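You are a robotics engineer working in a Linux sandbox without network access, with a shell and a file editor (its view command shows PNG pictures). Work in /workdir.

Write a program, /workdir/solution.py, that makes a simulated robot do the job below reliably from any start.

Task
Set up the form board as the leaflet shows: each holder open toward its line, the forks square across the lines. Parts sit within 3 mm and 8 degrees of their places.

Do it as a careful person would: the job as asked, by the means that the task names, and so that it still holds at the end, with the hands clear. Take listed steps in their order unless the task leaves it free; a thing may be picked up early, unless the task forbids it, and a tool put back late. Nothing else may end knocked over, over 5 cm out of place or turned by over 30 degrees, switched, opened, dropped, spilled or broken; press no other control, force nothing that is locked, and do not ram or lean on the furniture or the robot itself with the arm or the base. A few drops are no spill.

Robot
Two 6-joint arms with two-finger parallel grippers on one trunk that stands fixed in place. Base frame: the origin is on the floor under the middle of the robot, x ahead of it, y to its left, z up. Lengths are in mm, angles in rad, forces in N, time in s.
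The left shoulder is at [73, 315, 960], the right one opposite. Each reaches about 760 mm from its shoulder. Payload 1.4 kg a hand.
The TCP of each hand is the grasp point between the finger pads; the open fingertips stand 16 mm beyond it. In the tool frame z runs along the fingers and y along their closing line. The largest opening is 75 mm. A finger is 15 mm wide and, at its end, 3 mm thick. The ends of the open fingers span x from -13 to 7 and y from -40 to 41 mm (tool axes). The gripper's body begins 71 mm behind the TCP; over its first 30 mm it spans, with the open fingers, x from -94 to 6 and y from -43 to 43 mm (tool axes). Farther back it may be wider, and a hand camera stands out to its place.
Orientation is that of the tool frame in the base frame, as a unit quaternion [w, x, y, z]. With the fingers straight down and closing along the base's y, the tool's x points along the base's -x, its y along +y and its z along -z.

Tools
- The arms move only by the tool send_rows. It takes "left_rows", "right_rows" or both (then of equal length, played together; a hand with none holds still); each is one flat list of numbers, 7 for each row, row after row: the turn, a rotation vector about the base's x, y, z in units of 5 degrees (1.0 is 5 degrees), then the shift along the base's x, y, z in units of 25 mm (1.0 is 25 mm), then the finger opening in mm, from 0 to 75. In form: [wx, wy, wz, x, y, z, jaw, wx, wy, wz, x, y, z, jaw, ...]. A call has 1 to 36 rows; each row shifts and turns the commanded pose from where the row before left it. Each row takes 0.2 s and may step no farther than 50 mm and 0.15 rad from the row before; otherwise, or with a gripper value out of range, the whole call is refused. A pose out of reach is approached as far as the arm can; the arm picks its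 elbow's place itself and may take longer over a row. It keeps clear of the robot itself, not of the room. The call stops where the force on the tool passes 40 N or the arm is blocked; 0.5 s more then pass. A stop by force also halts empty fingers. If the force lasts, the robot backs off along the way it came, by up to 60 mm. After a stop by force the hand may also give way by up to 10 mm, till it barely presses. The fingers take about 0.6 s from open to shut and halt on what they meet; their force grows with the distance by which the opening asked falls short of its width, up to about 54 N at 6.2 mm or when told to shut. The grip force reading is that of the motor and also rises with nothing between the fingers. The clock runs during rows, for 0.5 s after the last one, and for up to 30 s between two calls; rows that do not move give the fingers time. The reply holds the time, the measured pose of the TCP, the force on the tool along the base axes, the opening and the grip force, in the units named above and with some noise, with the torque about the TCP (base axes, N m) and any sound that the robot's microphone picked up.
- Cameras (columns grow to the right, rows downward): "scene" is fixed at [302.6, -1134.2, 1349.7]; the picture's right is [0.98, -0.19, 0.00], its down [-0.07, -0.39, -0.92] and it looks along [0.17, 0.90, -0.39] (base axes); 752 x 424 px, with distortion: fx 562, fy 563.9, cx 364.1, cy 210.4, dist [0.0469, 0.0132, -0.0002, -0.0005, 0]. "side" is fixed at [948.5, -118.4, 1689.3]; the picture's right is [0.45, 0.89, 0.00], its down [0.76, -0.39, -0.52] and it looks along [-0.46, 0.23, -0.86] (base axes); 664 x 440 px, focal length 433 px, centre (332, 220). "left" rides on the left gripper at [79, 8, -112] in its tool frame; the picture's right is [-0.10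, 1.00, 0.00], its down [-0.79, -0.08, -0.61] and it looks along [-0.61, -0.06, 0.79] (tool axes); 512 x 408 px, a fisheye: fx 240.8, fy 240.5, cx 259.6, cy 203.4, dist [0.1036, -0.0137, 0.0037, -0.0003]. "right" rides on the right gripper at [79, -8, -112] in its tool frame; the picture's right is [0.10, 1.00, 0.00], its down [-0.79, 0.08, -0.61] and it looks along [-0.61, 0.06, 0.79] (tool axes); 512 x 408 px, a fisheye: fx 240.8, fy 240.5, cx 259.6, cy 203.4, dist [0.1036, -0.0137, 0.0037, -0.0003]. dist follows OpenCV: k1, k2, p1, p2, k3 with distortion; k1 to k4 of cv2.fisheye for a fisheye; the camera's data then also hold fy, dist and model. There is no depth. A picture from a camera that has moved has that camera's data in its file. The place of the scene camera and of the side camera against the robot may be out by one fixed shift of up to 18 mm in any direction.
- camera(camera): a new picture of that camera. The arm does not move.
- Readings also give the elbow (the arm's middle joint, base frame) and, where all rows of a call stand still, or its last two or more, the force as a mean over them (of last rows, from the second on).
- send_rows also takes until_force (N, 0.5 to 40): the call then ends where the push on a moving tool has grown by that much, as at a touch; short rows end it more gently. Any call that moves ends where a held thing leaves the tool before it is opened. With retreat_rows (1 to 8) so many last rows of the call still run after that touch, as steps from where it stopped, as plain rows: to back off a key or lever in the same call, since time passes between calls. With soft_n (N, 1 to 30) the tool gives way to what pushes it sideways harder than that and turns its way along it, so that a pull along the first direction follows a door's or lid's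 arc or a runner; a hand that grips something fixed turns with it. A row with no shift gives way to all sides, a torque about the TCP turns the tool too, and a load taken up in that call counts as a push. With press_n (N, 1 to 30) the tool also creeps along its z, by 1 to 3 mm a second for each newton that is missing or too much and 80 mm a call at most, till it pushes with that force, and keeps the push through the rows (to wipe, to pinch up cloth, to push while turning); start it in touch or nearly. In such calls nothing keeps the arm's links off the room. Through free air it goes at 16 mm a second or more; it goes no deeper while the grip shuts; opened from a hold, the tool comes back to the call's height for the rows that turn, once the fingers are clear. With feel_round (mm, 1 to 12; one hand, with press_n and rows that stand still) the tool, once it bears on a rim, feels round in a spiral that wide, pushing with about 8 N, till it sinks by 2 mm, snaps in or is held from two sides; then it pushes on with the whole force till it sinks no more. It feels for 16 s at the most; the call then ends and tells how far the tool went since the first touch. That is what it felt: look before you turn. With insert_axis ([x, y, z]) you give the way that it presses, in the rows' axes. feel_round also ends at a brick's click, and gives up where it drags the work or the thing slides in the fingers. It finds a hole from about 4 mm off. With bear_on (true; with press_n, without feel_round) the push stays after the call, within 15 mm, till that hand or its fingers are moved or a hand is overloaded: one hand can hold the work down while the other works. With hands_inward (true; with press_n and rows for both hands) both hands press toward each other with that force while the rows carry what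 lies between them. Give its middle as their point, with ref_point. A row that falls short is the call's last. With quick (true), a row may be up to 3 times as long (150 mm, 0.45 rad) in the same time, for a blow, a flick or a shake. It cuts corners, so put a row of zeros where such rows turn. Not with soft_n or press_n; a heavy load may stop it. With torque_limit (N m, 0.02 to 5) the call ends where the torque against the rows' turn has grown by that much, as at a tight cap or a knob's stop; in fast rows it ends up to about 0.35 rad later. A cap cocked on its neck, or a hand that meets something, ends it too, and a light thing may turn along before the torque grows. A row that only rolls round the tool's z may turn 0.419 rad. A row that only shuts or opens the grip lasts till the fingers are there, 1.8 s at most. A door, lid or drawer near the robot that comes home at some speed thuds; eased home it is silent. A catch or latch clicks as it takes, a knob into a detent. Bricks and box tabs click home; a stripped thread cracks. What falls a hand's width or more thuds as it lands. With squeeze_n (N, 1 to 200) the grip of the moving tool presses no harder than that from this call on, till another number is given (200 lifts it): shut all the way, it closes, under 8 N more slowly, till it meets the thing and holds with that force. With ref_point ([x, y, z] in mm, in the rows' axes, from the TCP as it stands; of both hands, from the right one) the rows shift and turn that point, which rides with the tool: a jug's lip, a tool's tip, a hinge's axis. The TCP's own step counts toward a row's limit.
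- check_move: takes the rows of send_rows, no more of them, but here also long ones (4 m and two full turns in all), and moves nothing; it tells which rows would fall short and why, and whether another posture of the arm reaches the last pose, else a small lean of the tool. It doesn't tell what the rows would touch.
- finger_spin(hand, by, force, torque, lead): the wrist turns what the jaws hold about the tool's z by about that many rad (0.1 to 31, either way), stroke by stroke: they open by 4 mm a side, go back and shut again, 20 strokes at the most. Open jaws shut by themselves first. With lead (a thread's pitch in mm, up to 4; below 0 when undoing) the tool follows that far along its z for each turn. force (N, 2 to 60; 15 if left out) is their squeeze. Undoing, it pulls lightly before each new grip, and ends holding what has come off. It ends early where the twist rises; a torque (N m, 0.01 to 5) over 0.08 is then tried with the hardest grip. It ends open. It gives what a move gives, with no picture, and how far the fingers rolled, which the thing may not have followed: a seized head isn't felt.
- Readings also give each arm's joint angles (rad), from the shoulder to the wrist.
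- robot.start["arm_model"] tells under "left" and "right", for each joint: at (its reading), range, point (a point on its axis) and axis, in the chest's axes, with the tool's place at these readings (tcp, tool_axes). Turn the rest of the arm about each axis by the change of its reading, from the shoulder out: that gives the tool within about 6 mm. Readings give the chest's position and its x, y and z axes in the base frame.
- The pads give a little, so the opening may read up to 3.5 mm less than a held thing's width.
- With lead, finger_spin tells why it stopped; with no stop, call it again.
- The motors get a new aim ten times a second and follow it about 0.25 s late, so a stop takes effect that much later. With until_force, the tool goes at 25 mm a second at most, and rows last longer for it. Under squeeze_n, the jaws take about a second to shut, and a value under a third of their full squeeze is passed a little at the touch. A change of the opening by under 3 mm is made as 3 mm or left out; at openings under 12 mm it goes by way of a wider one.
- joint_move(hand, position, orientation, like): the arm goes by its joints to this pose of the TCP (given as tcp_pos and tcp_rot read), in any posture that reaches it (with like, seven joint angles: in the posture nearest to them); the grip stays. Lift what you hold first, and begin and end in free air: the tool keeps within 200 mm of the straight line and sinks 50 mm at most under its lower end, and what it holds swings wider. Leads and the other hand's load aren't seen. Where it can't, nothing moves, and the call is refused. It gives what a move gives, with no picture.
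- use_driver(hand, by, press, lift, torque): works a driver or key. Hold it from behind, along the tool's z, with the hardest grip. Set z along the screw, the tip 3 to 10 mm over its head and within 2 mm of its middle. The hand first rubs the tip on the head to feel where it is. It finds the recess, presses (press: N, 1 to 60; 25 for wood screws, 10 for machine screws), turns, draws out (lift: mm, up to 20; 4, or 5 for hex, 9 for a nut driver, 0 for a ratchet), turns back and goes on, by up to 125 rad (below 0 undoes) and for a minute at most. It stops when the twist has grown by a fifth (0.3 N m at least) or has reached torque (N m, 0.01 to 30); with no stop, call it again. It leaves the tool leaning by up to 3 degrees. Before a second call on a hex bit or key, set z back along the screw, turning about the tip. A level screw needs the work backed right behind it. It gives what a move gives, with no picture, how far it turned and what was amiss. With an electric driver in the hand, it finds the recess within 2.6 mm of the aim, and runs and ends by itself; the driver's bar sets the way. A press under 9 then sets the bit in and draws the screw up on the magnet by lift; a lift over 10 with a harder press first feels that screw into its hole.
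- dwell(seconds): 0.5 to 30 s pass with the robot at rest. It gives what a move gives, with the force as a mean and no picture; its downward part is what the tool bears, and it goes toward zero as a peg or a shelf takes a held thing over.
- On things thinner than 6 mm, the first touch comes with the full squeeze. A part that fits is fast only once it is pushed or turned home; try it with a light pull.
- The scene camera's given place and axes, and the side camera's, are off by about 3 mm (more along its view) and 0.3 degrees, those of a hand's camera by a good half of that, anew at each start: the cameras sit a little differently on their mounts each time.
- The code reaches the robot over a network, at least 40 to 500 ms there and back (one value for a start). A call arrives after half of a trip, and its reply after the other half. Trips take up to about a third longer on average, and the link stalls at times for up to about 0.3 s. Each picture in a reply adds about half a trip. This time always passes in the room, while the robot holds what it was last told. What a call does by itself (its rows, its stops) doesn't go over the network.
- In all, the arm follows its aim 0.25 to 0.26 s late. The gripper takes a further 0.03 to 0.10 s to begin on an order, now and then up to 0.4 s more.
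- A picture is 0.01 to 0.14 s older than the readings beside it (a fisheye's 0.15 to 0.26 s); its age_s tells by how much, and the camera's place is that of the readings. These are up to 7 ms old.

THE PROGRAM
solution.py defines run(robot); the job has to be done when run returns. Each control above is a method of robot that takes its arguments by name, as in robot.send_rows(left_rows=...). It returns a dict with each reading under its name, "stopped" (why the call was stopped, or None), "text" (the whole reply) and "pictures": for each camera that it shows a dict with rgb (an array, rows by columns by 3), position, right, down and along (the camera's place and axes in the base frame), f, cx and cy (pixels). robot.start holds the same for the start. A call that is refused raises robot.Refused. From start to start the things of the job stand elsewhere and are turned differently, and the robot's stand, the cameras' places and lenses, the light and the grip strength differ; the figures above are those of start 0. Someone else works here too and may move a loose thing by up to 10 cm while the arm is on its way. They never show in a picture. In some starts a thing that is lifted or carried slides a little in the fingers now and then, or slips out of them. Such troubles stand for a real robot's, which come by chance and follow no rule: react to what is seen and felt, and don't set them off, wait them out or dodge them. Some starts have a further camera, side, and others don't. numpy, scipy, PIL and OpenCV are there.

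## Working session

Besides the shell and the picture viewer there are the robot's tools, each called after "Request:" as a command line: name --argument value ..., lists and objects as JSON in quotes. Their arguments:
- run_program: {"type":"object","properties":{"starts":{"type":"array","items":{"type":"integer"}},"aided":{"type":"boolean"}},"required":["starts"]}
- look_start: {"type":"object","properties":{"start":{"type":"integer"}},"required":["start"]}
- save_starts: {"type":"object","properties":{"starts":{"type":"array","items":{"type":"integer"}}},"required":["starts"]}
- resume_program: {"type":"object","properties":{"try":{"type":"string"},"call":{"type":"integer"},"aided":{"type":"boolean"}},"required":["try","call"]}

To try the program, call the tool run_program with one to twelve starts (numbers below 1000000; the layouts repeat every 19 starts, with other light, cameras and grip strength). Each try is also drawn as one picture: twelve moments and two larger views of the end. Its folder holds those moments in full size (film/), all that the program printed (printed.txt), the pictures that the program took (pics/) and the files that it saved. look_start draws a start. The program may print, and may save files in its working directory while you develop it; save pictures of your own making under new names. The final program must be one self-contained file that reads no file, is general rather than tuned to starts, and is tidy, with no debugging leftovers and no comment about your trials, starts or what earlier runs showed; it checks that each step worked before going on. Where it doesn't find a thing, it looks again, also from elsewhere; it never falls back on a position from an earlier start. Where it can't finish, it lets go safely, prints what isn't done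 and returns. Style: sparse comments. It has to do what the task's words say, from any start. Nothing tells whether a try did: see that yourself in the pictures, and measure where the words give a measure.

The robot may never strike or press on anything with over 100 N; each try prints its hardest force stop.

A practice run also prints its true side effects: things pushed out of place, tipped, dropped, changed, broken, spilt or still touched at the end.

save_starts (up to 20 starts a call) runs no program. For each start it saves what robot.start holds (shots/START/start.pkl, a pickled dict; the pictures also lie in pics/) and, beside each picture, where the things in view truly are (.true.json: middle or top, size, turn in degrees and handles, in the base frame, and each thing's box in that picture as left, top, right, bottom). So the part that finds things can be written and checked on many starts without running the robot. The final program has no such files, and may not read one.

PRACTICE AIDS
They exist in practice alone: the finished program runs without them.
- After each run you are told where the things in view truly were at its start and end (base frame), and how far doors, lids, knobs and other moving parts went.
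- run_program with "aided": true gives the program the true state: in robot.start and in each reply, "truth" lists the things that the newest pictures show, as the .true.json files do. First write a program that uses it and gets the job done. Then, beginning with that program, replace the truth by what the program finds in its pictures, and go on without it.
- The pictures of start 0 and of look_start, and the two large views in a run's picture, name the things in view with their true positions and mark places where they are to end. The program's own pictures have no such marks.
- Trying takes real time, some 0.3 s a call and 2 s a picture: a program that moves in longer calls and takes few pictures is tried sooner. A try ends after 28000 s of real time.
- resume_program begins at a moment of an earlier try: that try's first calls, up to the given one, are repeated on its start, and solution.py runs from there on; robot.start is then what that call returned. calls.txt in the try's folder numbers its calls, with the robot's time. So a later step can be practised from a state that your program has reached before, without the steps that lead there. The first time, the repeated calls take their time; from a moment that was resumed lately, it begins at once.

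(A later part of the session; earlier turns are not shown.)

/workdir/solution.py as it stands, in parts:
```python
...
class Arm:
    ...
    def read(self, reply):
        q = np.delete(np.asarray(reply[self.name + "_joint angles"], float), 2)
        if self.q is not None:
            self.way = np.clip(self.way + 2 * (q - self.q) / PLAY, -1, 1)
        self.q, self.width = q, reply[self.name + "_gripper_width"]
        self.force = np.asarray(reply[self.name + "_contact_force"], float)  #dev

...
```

```bash
cd /workdir && cat src/80_handling* src/90_job*; cat build.py; cat dev/harness.py; cat dev/y2.py
```

```text
# ---------------------------------------------------------------- the part in the fingers

def straightened(model, H, grasp):
    """A part's pose in the hand once the fingers have shut on it."""
    H = model.nearest(H, inv(grasp))
    H = moved_about(H, model.centre, np.r_[rotvec(align(H[:3, :3] @ grasp[:3, 1], (0, 1, 0))), 0, 0, 0])
    return shift((0, -carry(H, grasp[:3, 3])[1], 0)) @ H


# when a held part is looked at: how freely its pose follows the picture, and how much better a slid pose must match
LOOKS = {"gripped": (1.0, 0.25), "carried": (0.3, 0.2), "missed": (1.0, 0.04)}


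def fit_in_hand(patch, H, freedom, resting, random):
    """A held part's pose if it has stayed near H and if it has slid, and how much better the second matches."""
    model, view = patch.model, patch.view
    tool, y = view.tool, np.array([0, 1.0, 0])
    sight = unit((carry(H, model.centre) - view.mount[:3, 3]) * (1, 0, 1))

    def spread(askew, *ways):
        return np.diag(np.square([askew, 1e-3, askew, 0.1, 0.8, 0.1])) + sum(np.outer(w, w) for w in ways)

    def shifts(along, across):
        return np.r_[0, 0, 0, along * sight], np.r_[0, 0, 0, across * np.cross(sight, y)]

    def change(poses, start, covariance):
        steps = np.concatenate([rotvec(poses[..., :3, :3] @ start[:3, :3].T), carry(poses, model.centre) - carry(start, model.centre)], -1)
        return steps @ np.linalg.inv(np.linalg.cholesky(covariance)).T

    def refined(start, covariance):
        def pulls(T):
            tip = carry(T, -PIN_LENGTH * UP)
            rows = np.linalg.solve(np.linalg.cholesky(covariance), np.kron(np.eye(2), tool[:3, :3].T))
            touch = resting * np.r_[np.cross(tip - carry(T, model.centre), UP), UP, -0.7 - tip[2]]
            return np.vstack([np.c_[rows, -change(inv(tool) @ T, start, covariance)], touch])
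        return inv(tool) @ polish([patch], tool @ start, np.diag(np.repeat([0.1, 5.0], 3) ** 2), pulls)[0]

    def best(seeds, covariance, steps, counts):
        def score(poses, coarse=0):
            return match([patch], tool @ poses, coarse) - 0.03 * np.log1p(norm(change(poses, H, covariance)) ** 2 / 2)
        found, values = climb(score, seeds, model.centre, np.array(steps), random, counts, 2)
        return found[0], values[0]

    pivot = np.r_[y, np.cross(y, carry(H, model.centre) - PAD_MIDDLE)]
    sink = np.r_[0, 0, 0, tool[2, :3] * (1, 0, 1)]
    flips = H @ model.lookalikes
    flips = flips[np.abs(flips[:, 1, :3] @ H[1, :3]) > 0.9] if model.symmetry else flips
    slides = random.normal(size=(500, 3)) * random.uniform(0, 2, (500, 1)) * (0.3, 4, 1)
    slides = moved_about(H, carry(inv(H), PAD_MIDDLE), slides @ np.array([np.r_[y, 0, 0, 0], sink, np.r_[0, 0, 0, np.cross(y, sink[3:])]]))
    slid, gain = best(np.concatenate([flips, slides]), spread(0.02, 0.1 * pivot, 3 * sink, *shifts(0.8, 1.5)),
                      (0.015, 0.08, 0.015, 1.5, 0.6, 1.5), (40, 20, 10, 5, 3, 2, 2))
    gain -= best(np.tile(H, (4, 1, 1)), spread(0.015, 0.015 * pivot, *shifts(0.8, 1)), (0.015, 0.015, 0.015, 0.7, 0.8, 0.7), (4, 4, 3, 2, 2))[1]
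    stayed = refined(H, spread(0.015, 0.015 * pivot, *shifts(0.8, 1.5)) * freedom ** 2)
    return stayed, refined(slid, spread(0.04, 0.04 * pivot, *shifts(1.0, 2))), gain


# ---------------------------------------------------------------- picking and placing

class Dropped(Exception):
    pass


# a try at a hole: how far aside along the camera's view, then the heights and radii of the circles on the way down
NARROW, WIDE = ((17, 9, 3, -4), (1, 3, 3, 0.5)), ((17, 8, 4, 0, -4, -4), (0, 2, 4, 6, 3, 0))
TRIES = [(0, NARROW), (0, WIDE), (4, NARROW), (-4, NARROW), (8, WIDE), (-8, WIDE)]


class Handler(Planner):
    def above(self, arm, tool, way, jaw):
        """The lowest posture on the way up from a tool pose that is in free air."""
        q = arm.solve(shift(way * np.arange(25, 116, 10.0)[:, None]) @ tool)
        q = q[np.logical_and.accumulate(joint_room(q) > 0.005)]
        if not len(q):
            return arm.solve(tool)
        return q[np.minimum(self.room(arm, q, self.ground(), jaw, self.load(arm), self.parked(arm.partner)), 14).argmax()]

    def rise(self, arm, way):
        q = self.above(arm, arm.tool, way, arm.width)
        if np.isfinite(q).all():
            arm.glide(arm.links(q)[0])

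    def opening_at(self, arm, tool, width, ground, picking):
        """The opening to use at a tool pose, or None if there is no room there or on the way down to it."""
        cost, opening = self.strain(arm, tool[None], np.array([width]), ground, picking, True)
        way = shift(way_up(tool) * np.arange(10, 61, 10.0)[:, None]) @ tool
        if np.isfinite(cost[0]) and ground.room(carry(way, np.vstack([finger_points(opening[0]), BODY_POINTS]))).min() > 0:
            return opening[0]
        self.failed_poses.append((arm, tool))
        self.log('no room at tool pose', cost)  #dev

    def check_hold(self):
        if self.hold.arm.width < 4:
            raise Dropped

    def look_at_hold(self, when, resting=False):
        """Measures how the part lies in the fingers; resting, its pin stands on the board."""
        self.check_hold()
        arm, part, H = self.hold
        model, view = part.model, self.picture(arm)
        self.read_views([view])
        patch = Patch(view, carry(view.tool @ H, model.centre), model.reach + 20, part.colour, self.things())
        freedom, margin = LOOKS[when]
        stayed, slid, gain = fit_in_hand(patch, H, freedom, resting, self.random)
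        self.hold = Hold(arm, part, slid if gain > margin else stayed)
        self.log_hold(view, patch, H, when, slid, gain)  #dev
        view.evidence.cover(view, model, view.tool @ self.hold.H)
        if view.sure:
            self.review(view)

    def fetch(self, step):
        """Grips the part and lifts it; nothing is held afterwards if the step has to be planned anew."""
        arm, part, model, planned = step.arm, step.part, step.part.model, step.part.T
        if not self.go(arm, self.above(arm, step.pick, way_up(step.pick), step.opening), step.opening):
            self.log('no way to the pick')  #dev
            return self.failed_poses.append((arm, step.pick))
        self.look(arm)
        if part not in self.parts:
            return
        self.refit(part, search=part.fit.lead < CLEAR_LEAD)
        self.log_part('before pick', part)  #dev
        if np.any(np.greater(model.apart(part.T, planned), (10, 0.3))) or part not in self.loose():
            return
        tool = model.nearest(part.T, planned) @ inv(planned) @ step.pick
        opening = self.opening_at(arm, tool, span(model, inv(part.T) @ tool), self.ground(part), True)
        if opening is None:
            return
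        way = way_up(tool)
        arm.glide(shift(way * max(way @ (arm.tool - tool)[:3, 3] - 10, 10)) @ tool, tool, jaw=opening, speed=70)
        arm.settle(tool, PAD_MIDDLE, 1.2, 2)
        H = straightened(model, inv(arm.tool) @ part.T, step.grasp)
        self.log('at grasp', untwist(inv(tool) @ arm.tool) * np.repeat([57.3, 1], 3), 'opening %.0f' % opening)  #dev
        arm.grip(0)
        grasps = grasps_of(model)
        width = grasps.widths[norm((grasps.tools - step.grasp).reshape(-1, 16)).argmin()]
        self.log('gripped', arm.width, 'of', width)  #dev
        if not width - 5 < arm.width < width + {POST: 7, HOLDER: 0.4}.get(model, 2.5):
            part.failures += 1
            self.failed_poses.append((arm, tool))
            return self.release(arm, part, opening, False)
        self.hold, part.T = Hold(arm, part, H), None
        self.look_at_hold("gripped")
        self.rise(arm, UP)
        self.check_hold()

    def drag(self, part):
        """Draws a part that can't be gripped where it lies to a better place; False if there is no way to."""
        arm, tools, way = self.plan_drag(part) or (None, None, None)
        self.log('=== DRAG', part.colour, part.centre, way, arm and tools[0, :3, :3].ravel())  #dev
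        part.drags += 1
        if arm is None or not self.go(arm, self.above(arm, tools[0], UP, 0), 0):
            return False
        arm.glide(shift(UP * 5) @ tools[0], speed=50)
        arm.settle(shift(UP * 5) @ tools[0], 15 * UP, 1.5, 2)
        arm.stroke(tools, 4.0)
        self.log('dragged', (arm.tool - tools[0])[:3, 3], arm.force)  #dev
        part.T, part.since = shift(way * 0.9) @ part.T, next(self.numbers)
        self.rise(arm, UP)
        self.inspect([part])
        return True

    def release(self, arm, part, opening, seated):
        """Opens the fingers, takes them off the part and looks at it."""
        arm.grip(opening)
        if arm.width < opening - 4:
            arm.grip(opening + 4)
        self.hold, part.since = None, next(self.numbers)
        self.rise(arm, way_up(arm.tool))
        self.look(arm)
        if part in self.parts:
            self.refit(part)
            self.log_part('released', part)  #dev
            if not seated or hole_of(part.model, part.T) is None or part.fit.value < 0.1:
                self.inspect([part])

    def tool_for(self, target):
        """The nearest tool pose that has the held part at the target."""
        arm, part, H = self.hold
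        return part.model.nearest(target, arm.tool @ H) @ inv(H)

    def height(self):
        return (self.hold.arm.tool @ self.hold.H)[2, 3]

    def insert(self, target):
        """Lowers the pins into their holes in small circles, and tries again where they meet the board."""
        arm = self.hold.arm
        for aside, (heights, radii) in TRIES:
            first = self.tool_for(target)
            tool = shift(aside * unit((first[:3, :3] @ arm.given_mount[:3, 2]) * (1, 1, 0))) @ first
            way = shift(UP * np.array(heights)[:, None]) @ tool
            arm.glide(shift(UP * max(self.height() - PIN_LENGTH - 12, 2)) @ way[0], way[0], speed=60)
            arm.settle(way[0], carry(self.hold.H, -PIN_LENGTH * UP), 1.5, 2)
            self.log('over', carry(arm.tool @ self.hold.H, -PIN_LENGTH * UP) - target[:3, 3])  #dev
            arm.wiggle(way, radii)
            self.log('down', carry(arm.tool @ self.hold.H, np.zeros(3)) - target[:3, 3], arm.force)  #dev
            if 3 < self.height() < 10.5:
                arm.wiggle(shift(-UP * np.array([[4], [10], [12], [4]])) @ first, (0, 3, 3, 0))
                self.log('pushed', carry(arm.tool @ self.hold.H, np.zeros(3)) - target[:3, 3], arm.force)  #dev
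            self.check_hold()
            if self.height() > 4.5:
                self.look_at_hold("missed", resting=self.height() > 10.5)
            if self.height() < 6:
                return True
            arm.glide(shift(UP * (PIN_LENGTH + 8 - self.height())) @ arm.tool, speed=40, free=False)
            if angle(self.tool_for(target)[:3, 2], first[:3, 2]) > 0.12:
                return None
        return False

    def set_down(self, target):
        """Puts the held part at the target. True: done; None: to be planned anew; False: the pins would not go in."""
        arm, part, H = self.hold
        model, seat = part.model, hole_of(part.model, target) is not None
        cost, tools, _ = self.options(arm, model, target, inv(H)[None], self.ground(), False)
        if not np.isfinite(cost[0]) or not self.go(arm, self.above(arm, tools[0], UP, arm.width), 0):
            self.log('no way to the place', cost)  #dev
            return self.failed_poses.extend((arm, T @ inv(H)) for T in (spins(model, target) if model.symmetry else tools @ H))
        self.look_at_hold("carried")
        tool = self.tool_for(target)
        opening = self.opening_at(arm, tool, span(model, inv(self.hold.H)), self.ground(), False)
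        if opening is None or not self.is_free(model, target, self.ground(), 1.5) or angle(tool[:3, 2], tools[0, :3, 2]) > 0.25:
            return None
        if seat:
            done = self.insert(target)
            if not done:
                self.rise(arm, UP)
                return done
        else:
            arm.glide(shift(UP * 15) @ tool, shift(UP * 5) @ tool, speed=60)
            arm.glide(shift(-UP * 2.5) @ tool, speed=25, free=False)
        self.check_hold()
        part.T = target
        self.release(arm, part, opening, seat)
        return True

    def anywhere(self):
        """A pose in which the held part just touches free ground, however it is turned."""
        arm, part, H = self.hold
        T = arm.links(self.postures(arm, 900))[0] @ H
        P = carry(T, part.model.few_points)
        T = shift(-UP * (P[..., 2] - self.station.top(P)).min(1)[:, None]) @ T
        T = T[(np.abs(T[:, :3, 3]) < (120, 470, 70)).all(1) & ((self.station.top(T[:, :3, 3]) < -10) | (part.model is not NEST))]
        cost = self.strain(arm, T @ inv(H), np.full(len(T), span(part.model, inv(H))), self.ground(), False)[0]
        room = self.ground().room(T[:, None, :3, 3] * (1, 1, 0) + 40 * SIGHTS[::8] * (1, 1, 0) + 12 * UP).min(1, initial=9)
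        order = np.argsort(cost - 0.3 * room)
        return next((T[k] for k in order if np.isfinite(cost[k]) and self.is_free(part.model, T[k], self.ground(), 12)), None)

    def deliver(self, target, goal):
        """Gets the held part out of the hand: at the target, else on its way to the goal, else anywhere."""
        part = self.hold.part
        for attempt in range(9):
            if attempt or target is None:
                step = self.plan([part], goal, self.hold) if attempt < 5 and goal is not None else None
                target = step.target if step else self.anywhere()
                self.log('replanned', None if target is None else target[:3, 3], step and step.cost)  #dev
            done = None if target is None else self.set_down(target)
            if done:
                part.relays += target is not goal
                return
            if done is False:
                part.failures += 1
                goal = None
        self.let_go()

    def let_go(self):
        """Lowers the held part onto what is below it and opens the fingers."""
        arm, part, H = self.hold
        P = carry(arm.tool, np.vstack([self.load(arm), finger_points(arm.width), BODY_POINTS]))
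        arm.glide(shift(-UP * np.clip((P[:, 2] - self.ground().top(P)).min(), 0, 250)) @ arm.tool, speed=50, free=False)
        part.T = arm.tool @ H
        self.release(arm, part, arm.width + 14, False)


# ---------------------------------------------------------------- the job

class Job(Handler):
    def open_places(self):
        return [(colour, T) for colour, T in PLACES if not any(sits(p, colour, T) for p in self.parts)]

    def clearing(self, spots, keep):
        """A step that takes a loose part away from the spots."""
        def gap(T):
            return norm((T[:3, 3] - spots)[:, :2]).min()

        for part in sorted((p for p in self.loose() if p not in keep and gap(p.T) < 110), key=lambda p: gap(p.T))[:3]:
            ground = self.ground(part)
            picks = self.picks(part, ground)
            steps = [step._replace(cost=step.cost + extra + moves) for T, extra, moves in self.waysides(part, ground, 60)
                     if gap(T) > 120 for step in [self.best_step(part, picks, T, ground)] if np.isfinite(step.cost)]
            if steps:
                return min(steps, key=lambda s: s.cost)

    def advance(self, colour, goal):
        """Makes one move towards filling a place; False if none is found."""
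        if not self.loose(colour):
            self.search(colour)
            return bool(self.loose(colour))
        parts = self.loose(colour)
        if not any(self.graspable(p.model, p.T, self.station) for p in parts) and any(p.drags < 5 and self.drag(p) for p in parts):
            return True
        step = self.plan(parts, goal)
        if step is None:
            hemmed = [p.centre for p in parts if self.picks(p, self.station)]
            if not any(self.is_free(p.model, goal, self.ground(p), 1.5) for p in parts):
                step = self.clearing([goal[:3, 3]], [])
            elif hemmed:
                step = self.clearing([goal[:3, 3]] + hemmed, parts)
            goal = None
        self.log_step(colour, goal, step)  #dev
        if step is None:
            self.failed_poses = []
            self.inspect(parts)
            return False
        self.fetch(step)
        if self.hold:
            self.deliver(step.target, goal)
        return True

    def recover(self, goal):
        """Gets back into free air after a stop or a drop."""
        if self.hold and self.hold.arm.width < 4:
            self.forget(self.hold.part, self.hold.arm.tool[:3, 3], next(self.numbers))
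            self.hold = None
        for arm in self.arms:
            if np.abs(arm.q - self.parked(arm)).max() > 0.1:
                self.rise(arm, UP)
                if not self.hold:
                    self.look(arm)
        if self.hold:
            self.look_at_hold("missed")
            self.deliver(None, goal)

    def guarded(self, action, *arguments, goal=None):
        """Does something; after a stop or a drop it recovers and returns None."""
        try:
            return action(*arguments)
        except (Stopped, Dropped) as trouble:
            self.log('TROUBLE', repr(trouble))  #dev
            reason = trouble
        for attempt in range(5):
            try:
                return self.recover(None if attempt else goal)
            except (Stopped, Dropped) as trouble:
                self.log('TROUBLE again', repr(trouble))  #dev
                reason = trouble
        raise Unfinished(f"the arm did not get free ({reason})")

    def fill(self, colour, goal):
        idle, self.failed_poses = 0, []
        for _ in range(14):
            if idle >= 2 or any(sits(p, colour, goal) for p in self.parts):
                break
            idle += self.guarded(self.advance, colour, goal, goal=goal) is False

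    def work(self):
        self.find_board()
        self.guarded(self.survey, self.bench_points(), 1.1, 6)
        self.take_stock()
        self.log_stock()  #dev
        for colour in STOCK:
            if self.missing(colour) > 0:
                self.guarded(self.search, colour)
        self.guarded(self.inspect, [p for p in self.parts if p.fit.lead < CLEAR_LEAD])
        for _ in range(3):
            for colour, goal in sorted(self.open_places(), key=lambda p: (list(STOCK).index(p[0]), -p[1][0, 3])):
                self.fill(colour, goal)
            self.guarded(self.inspect, [p for p in self.parts if BOARD.distance(p.centre * (1, 1, 0)) <= 0])
            self.log_stock()  #dev
            if not self.open_places():
                break

    def finish(self):
        if self.hold:
            self.let_go()
        for arm in sorted(self.arms, key=lambda a: -np.abs(a.q - self.parked(a)).max()):
            self.park(arm)


def run(robot):
    job = Job(robot)
    for action in (job.work, lambda: job.guarded(job.finish), job.finish):
        try:
            action()
        except (Unfinished, Stopped, Dropped, robot.Refused) as reason:
            print("Stopped early:", reason)
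    for colour, T in job.open_places():
        print(f"Not done: the {colour} {MODELS[colour].kind} at ({T[0, 3]:.0f}, {T[1, 3]:.0f}) on the board")
import glob,sys
src=''.join(open(f).read() for f in sorted(glob.glob('/workdir/src/*.py')))
dev=open('/workdir/dev/harness.py').read()
open('/workdir/dev/sol.py','w').write(src+dev)
if sys.argv[1:]==['final']:
    open('/workdir/solution.py','w').write(''.join(l for l in src.splitlines(True) if not l.rstrip().endswith('#dev')))
elif len(sys.argv)>1:
    open('/workdir/solution.py','w').write(src+dev+''.join('\n'+open(f).read() for f in sys.argv[1:] if f!='dev'))


# ---- development harness
import pickle as _pk, time as _time, sys as _sys
np.set_printoptions(precision=2, suppress=True, linewidth=190)
class Recorder:
    def __init__(s, robot):
        s.robot=robot; s.start=robot.start; s.Refused=robot.Refused; s.f=open('calls.pkl','wb'); s.put('start',{},robot.start); s.n=0; s.truth=None; s.clock=0
    def put(s,name,kw,r):
        r=dict(r)
        if 'pictures' in r:
            r['pictures']={k:dict(p,rgb=cv2.imencode('.png',p['rgb'])[1]) for k,p in r['pictures'].items()}
        _pk.dump((name,kw,r),s.f); s.f.flush()
    def __getattr__(s,name):
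        def call(**kw):
            r=getattr(s.robot,name)(**kw); s.put(name,kw,r); s.n+=1; s.last=r; s.truth=r.get('truth'); s.clock=r.get('clock',s.clock); return r
        return call
def load_calls(d):
    out=[];f=open(d+'/calls.pkl','rb')
    while True:
        try: n,kw,r=_pk.load(f)
        except (EOFError,_pk.UnpicklingError): return out
        for p in r.get('pictures',{}).values(): p['rgb']=cv2.imdecode(p['rgb'],1)
        out.append((n,kw,r))
class Replay:
    class Refused(Exception): pass
    class End(BaseException): pass
    def __init__(s,d): s.calls=load_calls(d); s.start=s.calls[0][2]; s.n=0; s.truth=None; s.clock=0
    def __getattr__(s,name):
        def call(**kw):
            s.n+=1
            if s.n>=len(s.calls) or s.calls[s.n][0]!=name: raise s.End(f'{s.n} {name}')
            s.last=s.calls[s.n][2]; s.truth=s.last.get('truth'); s.clock=s.last.get('clock',s.clock); return s.last
        return call
def true_board(start):
    f=min(tuple(t['centre']) for t in start['truth'] if t['name']=='routing fork');return np.array([f[0]-25,f[1]-308,760.])
def aimed(arm,p,tilt=0,roll=0,side=0):
    r=arm.root(arm.x)[:3,3];a=np.arctan2(p[1]-r[1],p[0]-r[0])
    return pose(rot([0,0,a])@rot([0,-rad(tilt),0])@rot([rad(side),0,0])@rot([0,0,rad(roll)])@FINGERS_DOWN,p)
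def true_parts(tr):
    B=true_board({'truth':tr}) if not isinstance(tr,tuple) else tr[1]
    if isinstance(tr,tuple): tr=tr[0]
    out=[]
    for t in tr:
        m={'clip':NEST,'guid':POST,'conn':HOLDER,'rout':FORK}.get(t['name'][:4])
        if m is not None: out.append((m,np.array(t['centre'])-B,t))
    return out
def compare(parts,TP,quiet=False):
    out=[]
    for p in parts:
        c=carry(p.T,p.model.middle);m,ct,t=min((x for x in TP if x[0] is p.model),key=lambda x:norm(x[1]-c))
        tilt=np.degrees(angle(p.T[:3,2],UP));yaw=np.degrees(np.arctan2(p.T[1,0],p.T[0,0]))
        dy={HOLDER:(yaw-t['yaw'])%360-180,FORK:(yaw-t['yaw'])%180-90}.get(m,0)
        bad=norm(c-ct)>3 or abs(tilt-t['tilt'])>5 or (abs(dy)>5 and t['tilt']<60)
        out.append((norm(c-ct),tilt-t['tilt'],bad))
        if bad or not quiet: print('%-6s'%p.colour,ct.astype(int),'err',(c-ct).round(1),'tilt %.0f/%d dyaw %.0f'%(tilt,t['tilt'],dy),np.array(p.fit[2:]),'BAD' if bad else '')
    return np.array(out)
def iter_calls(d):
    f=open(d+'/calls.pkl','rb');n,kw,r=_pk.load(f)
    for p in r.get('pictures',{}).values(): p['rgb']=cv2.imdecode(p['rgb'],1)
    yield n,kw,r
def dump_scene(w,f='scene.pkl'):
    _pk.dump(dict(arms=[(a.x,a.root_guess) for a in w.arms],leaflet=w.leaflet,parts=[(p.colour,tuple(p.fit)) for p in w.parts]),open(f,'wb'))
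def overlay(v,items,centre,half=45,s=4,pts=None):
    uv=v.project(np.asarray(centre,float));x,y=np.clip(np.rint(uv).astype(int),-100,600)
    im=np.pad(v.rgb,((300,300),(300,300),(0,0)))[y+300-half:y+300+half,x+300-half:x+300+half]
    im=cv2.resize(np.clip(255*(im/255)**.75,0,255).astype(np.uint8),None,fx=s,fy=s,interpolation=cv2.INTER_CUBIC)
    def put(P,c):
        for p in (v.project(P)-(x-half,y-half)+.5)*s-.5: cv2.circle(im,(int(round(p[0]*4)),int(round(p[1]*4))),2,c,-1,cv2.LINE_AA,2)
    for m,T in items: put(carry(T,m.outline(carry(inv(T),v.T[:3,3])).points),(0,255,255))
    if pts is not None: put(pts,(255,0,255))
    return im[::-1,::-1]
_LOG=[None]
def _log(s,*a):
    if _LOG[0] is not None: print('[%d]'%getattr(s.robot,'n',0),*[x.round(2) if isinstance(x,np.ndarray) else x for x in a],file=_LOG[0],flush=True)
def _truth_err(s,m,T):
    tr=getattr(s.robot,'truth',None)
    if not tr: return ''
    c=carry(T,m.middle);L=[x for x in true_parts((tr,true_board(s.robot.start))) if x[0] is m and norm(x[1]-c)<40]
    if not L: return 'no truth'
    _,ct,t=min(L,key=lambda x:norm(x[1]-c));yaw=np.degrees(np.arctan2(T[1,0],T[0,0]))
    return 'err %s tilt %.0f/%.0f dyaw %.1f'%((c-ct).round(1),np.degrees(angle(T[:3,2],UP)),t['tilt'],{HOLDER:(yaw-t['yaw'])%360-180,FORK:(yaw-t['yaw'])%180-90}.get(m,0))
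def _crop(s,v,m,T,tag):
    if _LOG[0] is None: return
    import os;os.makedirs('crops',exist_ok=True)
    cv2.imwrite('crops/%04d_%s.jpg'%(s.robot.n,tag),overlay(v,[(m,T)],carry(T,m.middle),64,2)[...,::-1])
def _log_part(s,tag,p):
    s.log(tag,p.colour,p.centre.round(1),'tilt %.0f yaw %.1f'%(np.degrees(angle(p.T[:3,2],UP)),np.degrees(np.arctan2(p.T[1,0],p.T[0,0]))),np.array(p.fit[2:]),_truth_err(s,p.model,p.T),'SITS' if any(sits(p,*x) for x in PLACES) else '')
    _crop(s,s.views[-1],p.model,p.T,tag[:3])
def _log_hold(s,v,patch,H,when,slid,gain):
    h=s.hold;m=h.part.model;T=v.tool@h.H
    d=lambda A:np.r_[np.degrees(rotvec(A[:3,:3]@H[:3,:3].T))[1],(carry(A,m.centre)-carry(H,m.centre))[[0,2]]].round(1)
    s.log('hold',when,'w %.1f'%h.arm.width,'SLID' if np.allclose(h.H,slid) else 'stay',d(h.H),'alt',d(slid),'gain %.2f of %.2f'%(gain,match([patch],T[None])[0]),'' if v.placed else 'noreg',_truth_err(s,m,T))
    _crop(s,v,m,T,'hold')
def _log_step(s,colour,goal,st):
    if st is None: return s.log('=== NO STEP',colour,[(p.centre.astype(int).tolist(),len(s.picks(p,s.ground(p)))) for p in s.loose(colour)])
    s.log('===',st.part.colour,st.part.centre.astype(int),'tilt %.0f'%np.degrees(angle(st.part.T[:3,2],UP)),st.arm.name,'cost %.1f'%st.cost,'tool tilt %.0f'%np.degrees(np.arccos(-st.pick[2,2])),'grasp at',carry(st.grasp,PAD_MIDDLE).round(),'dir',st.grasp[:3,2].round(1),'y',st.grasp[:3,1].round(),'DIRECT' if st.target is goal else 'CLEAR' if goal is None else 'RELAY',st.target[:3,3].round(),'t %.0f cpu %.0f'%(getattr(s.robot,'clock',0),_time.process_time()))
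def _log_stock(s):
    s.log('stock',len(s.parts),{c:s.missing(c) for c in STOCK if s.missing(c)},'open',len(s.open_places()),'leaflet',None if s.leaflet is None else s.leaflet[:2,3].round(),'views',len(s.views))
    for p in s.parts: s.log('   ',p.colour,p.centre.round(1),'tilt %.0f yaw %.1f'%(np.degrees(angle(p.T[:3,2],UP)),np.degrees(np.arctan2(p.T[1,0],p.T[0,0]))),np.array(p.fit[2:]))
def _log_view(s,v):
    if _LOG[0] is None: return
    if not hasattr(s,'_vf'): s._vf=open('views.pkl','wb')
    h=s.hold
    _pk.dump(dict(n=s.robot.n,arm=v.arm.name,T=v.T,mount=v.mount,jaw=v.jaw,cov=v.covariance,placed=v.placed,white=np.median(v.arm.whites,0) if v.arm.whites else None,balls=v.balls,
        parts=[(p.colour,p.T,tuple(p.fit[2:])) for p in s.parts if p.T is not None],hold=h and (h.part.colour,h.H),leaflet=s.leaflet,x=v.arm.x,root=v.arm.root(v.arm.x),truth=getattr(s.robot,'truth',None)),s._vf);s._vf.flush()
Workplace.log_view=_log_view
Workplace.log,Workplace.log_part,Workplace.log_hold,Workplace.log_step,Workplace.log_stock=_log,_log_part,_log_hold,_log_step,_log_stock
_run=run
def run(robot):
    import traceback
    _LOG[0]=open('log.txt','w');robot=Recorder(robot)
    try: _run(robot)
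    except Exception: traceback.print_exc(file=_LOG[0]);print(traceback.format_exc()[-300:])
    print('calls',robot.n,'clock',robot.clock,'cpu %.0f'%_time.process_time());_LOG[0].flush()
_op=Job.open_places
Job.open_places=lambda s:[p for p in _op(s) if p[0]=='yellow']
```

```bash
cd /workdir && python3 build.py dev && python3 -c "import ast;ast.parse(open('solution.py').read())" && df -h . | tail -1 && du -sh runs
```

```text
/dev/vda        252G  4.1G   78G   5% /
2.4G	runs
```

Request:
run_program --starts '[48,51,72,54,55,56]' --aided true

```text
start 48: the program ran to its end; ended at 1048 s after 385 calls; force stops 0; side effects: none; picture: runs/019_start48/film.png
truly, at the start (base frame, mm): clip nest middle [282.0, 276.0, 762.0], turned 14.0 degrees; clip nest middle [511.0, 396.0, 762.0], turned 45.0 degrees; guide post middle [270.0, 156.0, 776.0], turned 149.0 degrees; guide post middle [679.0, 268.0, 776.0], turned 110.0 degrees; guide post middle [274.0, 105.0, 776.0], turned -171.0 degrees; guide post middle [634.0, 369.0, 776.0], turned -135.0 degrees; routing fork middle [485.0, 312.0, 783.0], turned -90.0 degrees; routing fork middle [485.0, 258.0, 783.0], turned -90.0 degrees; routing fork middle [535.0, 312.0, 783.0], turned -90.0 degrees; routing fork middle [535.0, 258.0, 783.0], turned -90.0 degrees; routing fork middle [585.0, 312.0, 783.0], turned -90.0 degrees; connector holder middle [596.0, -463.0, 762.0], turned 171.0 degrees; connector holder middle [400.0, -513.0, 762.0], turned -123.0 degrees; connector holder middle [278.0, -294.0, 758.0], turned -110.0 degrees; connector holder middle [311.0, -454.0, 758.0], turned -14.0 degrees
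truly, at the end (base frame, mm): clip nest middle [460.0, -28.0, 768.0], turned -177.0 degrees; clip nest middle [370.0, -198.0, 768.0], turned -57.0 degrees; guide post middle [485.0, 44.0, 782.0], turned -88.0 degrees; guide post middle [405.0, -111.0, 782.0], turned 84.0 degrees; guide post middle [489.0, -158.0, 782.0], turned 0.0 degrees; guide post middle [433.0, -62.0, 782.0], turned -54.0 degrees; routing fork middle [460.0, 90.0, 783.0], turned -90.0 degrees; routing fork middle [495.0, -205.0, 783.0], turned -46.0 degrees; routing fork middle [460.0, -125.0, 783.0], turned -90.0 degrees; routing fork middle [526.0, 20.0, 783.0], turned -1.0 degrees; routing fork middle [370.0, -155.0, 783.0], turned -90.0 degrees; connector holder middle [460.0, 151.0, 768.0], turned 90.0 degrees; connector holder middle [578.0, 21.0, 768.0], turned 0.0 degrees; connector holder middle [370.0, -252.0, 768.0], turned -90.0 degrees; connector holder middle [540.0, -250.0, 768.0], turned -45.0 degrees
calls 385 clock 1047.6 cpu 181

start 51: the program ran to its end; ended at 1231 s after 439 calls; force stops 0; side effects: none; picture: runs/019_start51/film.png
truly, at the start (base frame, mm): clip nest middle [332.0, 143.0, 762.0], turned -92.0 degrees; clip nest middle [593.0, 162.0, 753.0], turned -2.0 degrees; guide post middle [341.0, 184.0, 776.0], turned -63.0 degrees; guide post middle [488.0, 409.0, 776.0], turned -12.0 degrees; guide post middle [500.0, 338.0, 749.0], turned 15.0 degrees; guide post middle [586.0, 348.0, 776.0], turned 82.0 degrees; routing fork middle [535.0, 262.0, 783.0], turned -90.0 degrees; routing fork middle [535.0, 208.0, 783.0], turned -90.0 degrees; routing fork middle [585.0, 262.0, 783.0], turned -90.0 degrees; routing fork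 middle [585.0, 208.0, 783.0], turned -90.0 degrees; routing fork middle [635.0, 262.0, 783.0], turned -90.0 degrees; connector holder middle [331.0, -200.0, 762.0], turned -132.0 degrees; connector holder middle [411.0, -358.0, 758.0], turned 178.0 degrees; connector holder middle [543.0, -545.0, 762.0], turned 33.0 degrees; connector holder middle [457.0, -564.0, 762.0], turned -174.0 degrees
truly, at the end (base frame, mm): clip nest middle [510.0, -78.0, 768.0], turned -166.0 degrees; clip nest middle [420.0, -248.0, 768.0], turned -162.0 degrees; guide post middle [539.0, -208.0, 782.0], turned -113.0 degrees; guide post middle [535.0, -6.0, 782.0], turned 81.0 degrees; guide post middle [455.0, -161.0, 782.0], turned -90.0 degrees; guide post middle [483.0, -112.0, 782.0], turned 158.0 degrees; routing fork middle [545.0, -255.0, 783.0], turned -46.0 degrees; routing fork middle [510.0, 40.0, 783.0], turned -90.0 degrees; routing fork middle [576.0, -30.0, 783.0], turned 0.0 degrees; routing fork middle [510.0, -175.0, 783.0], turned -91.0 degrees; routing fork middle [420.0, -205.0, 783.0], turned 90.0 degrees; connector holder middle [510.0, 100.0, 768.0], turned 91.0 degrees; connector holder middle [628.0, -30.0, 768.0], turned 0.0 degrees; connector holder middle [420.0, -302.0, 768.0], turned -90.0 degrees; connector holder middle [590.0, -300.0, 768.0], turned -45.0 degrees
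calls 439 clock 1231.1 cpu 193

start 72: the program ran to its end; ended at 1061 s after 407 calls; force stops 0; side effects: none; picture: runs/019_start72/film.png
truly, at the start (base frame, mm): clip nest middle [294.0, 299.0, 762.0], turned 109.0 degrees; clip nest middle [561.0, 313.0, 762.0], turned -52.0 degrees; guide post middle [500.0, 304.0, 776.0], turned -170.0 degrees; guide post middle [627.0, -140.0, 777.0], turned -111.0 degrees; guide post middle [678.0, 39.0, 776.0], turned -110.0 degrees; guide post middle [403.0, 291.0, 776.0], turned 34.0 degrees; routing fork middle [485.0, 212.0, 783.0], turned -90.0 degrees; routing fork middle [485.0, 158.0, 783.0], turned -90.0 degrees; routing fork middle [535.0, 212.0, 783.0], turned -90.0 degrees; routing fork middle [535.0, 158.0, 783.0], turned -90.0 degrees; routing fork middle [585.0, 212.0, 783.0], turned -90.0 degrees; connector holder middle [356.0, -409.0, 758.0], turned 179.0 degrees; connector holder middle [282.0, -389.0, 758.0], turned -17.0 degrees; connector holder middle [562.0, -537.0, 762.0], turned 59.0 degrees; connector holder middle [288.0, -230.0, 765.0], turned -170.0 degrees
truly, at the end (base frame, mm): clip nest middle [460.0, -128.0, 768.0], turned 138.0 degrees; clip nest middle [370.0, -298.0, 768.0], turned -16.0 degrees; guide post middle [433.0, -162.0, 782.0], turned -158.0 degrees; guide post middle [489.0, -258.0, 782.0], turned -134.0 degrees; guide post middle [405.0, -211.0, 782.0], turned -137.0 degrees; guide post middle [485.0, -56.0, 782.0], turned 146.0 degrees; routing fork middle [460.0, -10.0, 783.0], turned -90.0 degrees; routing fork middle [460.0, -225.0, 783.0], turned -90.0 degrees; routing fork middle [495.0, -305.0, 783.0], turned -46.0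 degrees; routing fork middle [526.0, -80.0, 783.0], turned -180.0 degrees; routing fork middle [370.0, -255.0, 783.0], turned 90.0 degrees; connector holder middle [460.0, 50.0, 768.0], turned 90.0 degrees; connector holder middle [578.0, -80.0, 768.0], turned 0.0 degrees; connector holder middle [370.0, -352.0, 768.0], turned -90.0 degrees; connector holder middle [540.0, -350.0, 768.0], turned -45.0 degrees
calls 407 clock 1060.6 cpu 190

start 54: the program ran to its end; ended at 1309 s after 464 calls; force stops 0; side effects: none; picture: runs/019_start54/film.png
truly, at the start (base frame, mm): clip nest middle [285.0, 362.0, 753.0], turned -169.0 degrees; clip nest middle [223.0, 139.0, 762.0], turned 120.0 degrees; guide post middle [419.0, 533.0, 749.0], turned 92.0 degrees; guide post middle [694.0, 467.0, 776.0], turned -158.0 degrees; guide post middle [246.0, 522.0, 777.0], turned 121.0 degrees; guide post middle [229.0, 199.0, 776.0], turned -119.0 degrees; routing fork middle [435.0, 462.0, 783.0], turned -90.0 degrees; routing fork middle [435.0, 408.0, 783.0], turned -90.0 degrees; routing fork middle [485.0, 462.0, 783.0], turned -90.0 degrees; routing fork middle [485.0, 408.0, 783.0], turned -90.0 degrees; routing fork middle [535.0, 462.0, 783.0], turned -90.0 degrees; connector holder middle [270.0, -328.0, 762.0], turned -74.0 degrees; connector holder middle [609.0, -115.0, 758.0], turned 80.0 degrees; connector holder middle [507.0, -317.0, 758.0], turned 154.0 degrees; connector holder middle [420.0, -312.0, 762.0], turned -177.0 degrees
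truly, at the end (base frame, mm): clip nest middle [320.0, -48.0, 768.0], turned 12.0 degrees; clip nest middle [410.0, 122.0, 768.0], turned -156.0 degrees; guide post middle [355.0, 39.0, 782.0], turned -67.0 degrees; guide post middle [383.0, 88.0, 782.0], turned -162.0 degrees; guide post middle [439.0, -8.0, 782.0], turned 87.0 degrees; guide post middle [435.0, 194.0, 782.0], turned -139.0 degrees; routing fork middle [320.0, -5.0, 783.0], turned -90.0 degrees; routing fork middle [445.0, -55.0, 783.0], turned -45.0 degrees; routing fork middle [410.0, 25.0, 783.0], turned -89.0 degrees; routing fork middle [476.0, 170.0, 783.0], turned 180.0 degrees; routing fork middle [410.0, 240.0, 783.0], turned -89.0 degrees; connector holder middle [410.0, 300.0, 768.0], turned 90.0 degrees; connector holder middle [528.0, 170.0, 768.0], turned 0.0 degrees; connector holder middle [320.0, -102.0, 768.0], turned -90.0 degrees; connector holder middle [490.0, -100.0, 768.0], turned -45.0 degrees
calls 464 clock 1309.1 cpu 332

start 55: the program ran to its end; ended at 947 s after 352 calls; force stops 0; side effects: none; picture: runs/019_start55/film.png
truly, at the start (base frame, mm): clip nest middle [300.0, 214.0, 762.0], turned -25.0 degrees; clip nest middle [461.0, 350.0, 762.0], turned -112.0 degrees; guide post middle [288.0, 271.0, 776.0], turned -7.0 degrees; guide post middle [718.0, 340.0, 776.0], turned 168.0 degrees; guide post middle [583.0, 203.0, 761.0], turned 1.0 degrees; guide post middle [280.0, 154.0, 776.0], turned -144.0 degrees; routing fork middle [485.0, 312.0, 783.0], turned -90.0 degrees; routing fork middle [485.0, 258.0, 783.0], turned -90.0 degrees; routing fork middle [535.0, 312.0, 783.0], turned -90.0 degrees; routing fork middle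 [535.0, 258.0, 783.0], turned -90.0 degrees; routing fork middle [585.0, 312.0, 783.0], turned -90.0 degrees; connector holder middle [288.0, -364.0, 762.0], turned -157.0 degrees; connector holder middle [637.0, -396.0, 762.0], turned -31.0 degrees; connector holder middle [517.0, -310.0, 761.0], turned 0.0 degrees; connector holder middle [358.0, -480.0, 762.0], turned -52.0 degrees
truly, at the end (base frame, mm): clip nest middle [370.0, -198.0, 768.0], turned -10.0 degrees; clip nest middle [460.0, -28.0, 768.0], turned 3.0 degrees; guide post middle [485.0, 44.0, 782.0], turned -91.0 degrees; guide post middle [433.0, -62.0, 782.0], turned -165.0 degrees; guide post middle [405.0, -111.0, 782.0], turned 90.0 degrees; guide post middle [489.0, -158.0, 782.0], turned 22.0 degrees; routing fork middle [460.0, 90.0, 783.0], turned -89.0 degrees; routing fork middle [495.0, -205.0, 783.0], turned -46.0 degrees; routing fork middle [460.0, -125.0, 783.0], turned -90.0 degrees; routing fork middle [526.0, 21.0, 783.0], turned 0.0 degrees; routing fork middle [370.0, -155.0, 783.0], turned -90.0 degrees; connector holder middle [460.0, 150.0, 768.0], turned 90.0 degrees; connector holder middle [578.0, 21.0, 768.0], turned 0.0 degrees; connector holder middle [370.0, -252.0, 768.0], turned -90.0 degrees; connector holder middle [540.0, -250.0, 768.0], turned -45.0 degrees
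calls 352 clock 947.2 cpu 173

start 56: the program ran to its end; ended at 1016 s after 376 calls; force stops 0; side effects: none; picture: runs/019_start56/film.png
truly, at the start (base frame, mm): clip nest middle [667.0, 238.0, 762.0], turned -165.0 degrees; clip nest middle [330.0, 273.0, 762.0], turned -93.0 degrees; guide post middle [580.0, 115.0, 757.0], turned 59.0 degrees; guide post middle [326.0, 317.0, 777.0], turned 122.0 degrees; guide post middle [555.0, 311.0, 777.0], turned -105.0 degrees; guide post middle [438.0, 302.0, 776.0], turned -78.0 degrees; routing fork middle [485.0, 212.0, 783.0], turned -90.0 degrees; routing fork middle [485.0, 158.0, 783.0], turned -90.0 degrees; routing fork middle [535.0, 212.0, 783.0], turned -90.0 degrees; routing fork middle [535.0, 158.0, 783.0], turned -90.0 degrees; routing fork middle [585.0, 212.0, 783.0], turned -90.0 degrees; connector holder middle [322.0, -525.0, 758.0], turned -27.0 degrees; connector holder middle [263.0, -260.0, 758.0], turned 107.0 degrees; connector holder middle [467.0, -568.0, 762.0], turned 99.0 degrees; connector holder middle [724.0, -405.0, 762.0], turned -63.0 degrees
truly, at the end (base frame, mm): clip nest middle [370.0, -298.0, 768.0], turned -155.0 degrees; clip nest middle [460.0, -128.0, 768.0], turned 139.0 degrees; guide post middle [405.0, -211.0, 782.0], turned -61.0 degrees; guide post middle [489.0, -258.0, 782.0], turned 124.0 degrees; guide post middle [485.0, -56.0, 782.0], turned -129.0 degrees; guide post middle [433.0, -162.0, 782.0], turned -80.0 degrees; routing fork middle [495.0, -305.0, 783.0], turned -46.0 degrees; routing fork middle [460.0, -225.0, 783.0], turned -91.0 degrees; routing fork middle [526.0, -80.0, 783.0], turned 0.0 degrees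; routing fork middle [370.0, -255.0, 783.0], turned 90.0 degrees; routing fork middle [460.0, -10.0, 783.0], turned -90.0 degrees; connector holder middle [460.0, 50.0, 768.0], turned 90.0 degrees; connector holder middle [578.0, -80.0, 768.0], turned 0.0 degrees; connector holder middle [370.0, -352.0, 768.0], turned -90.0 degrees; connector holder middle [540.0, -350.0, 768.0], turned -45.0 degrees
calls 376 clock 1015.5 cpu 190
```

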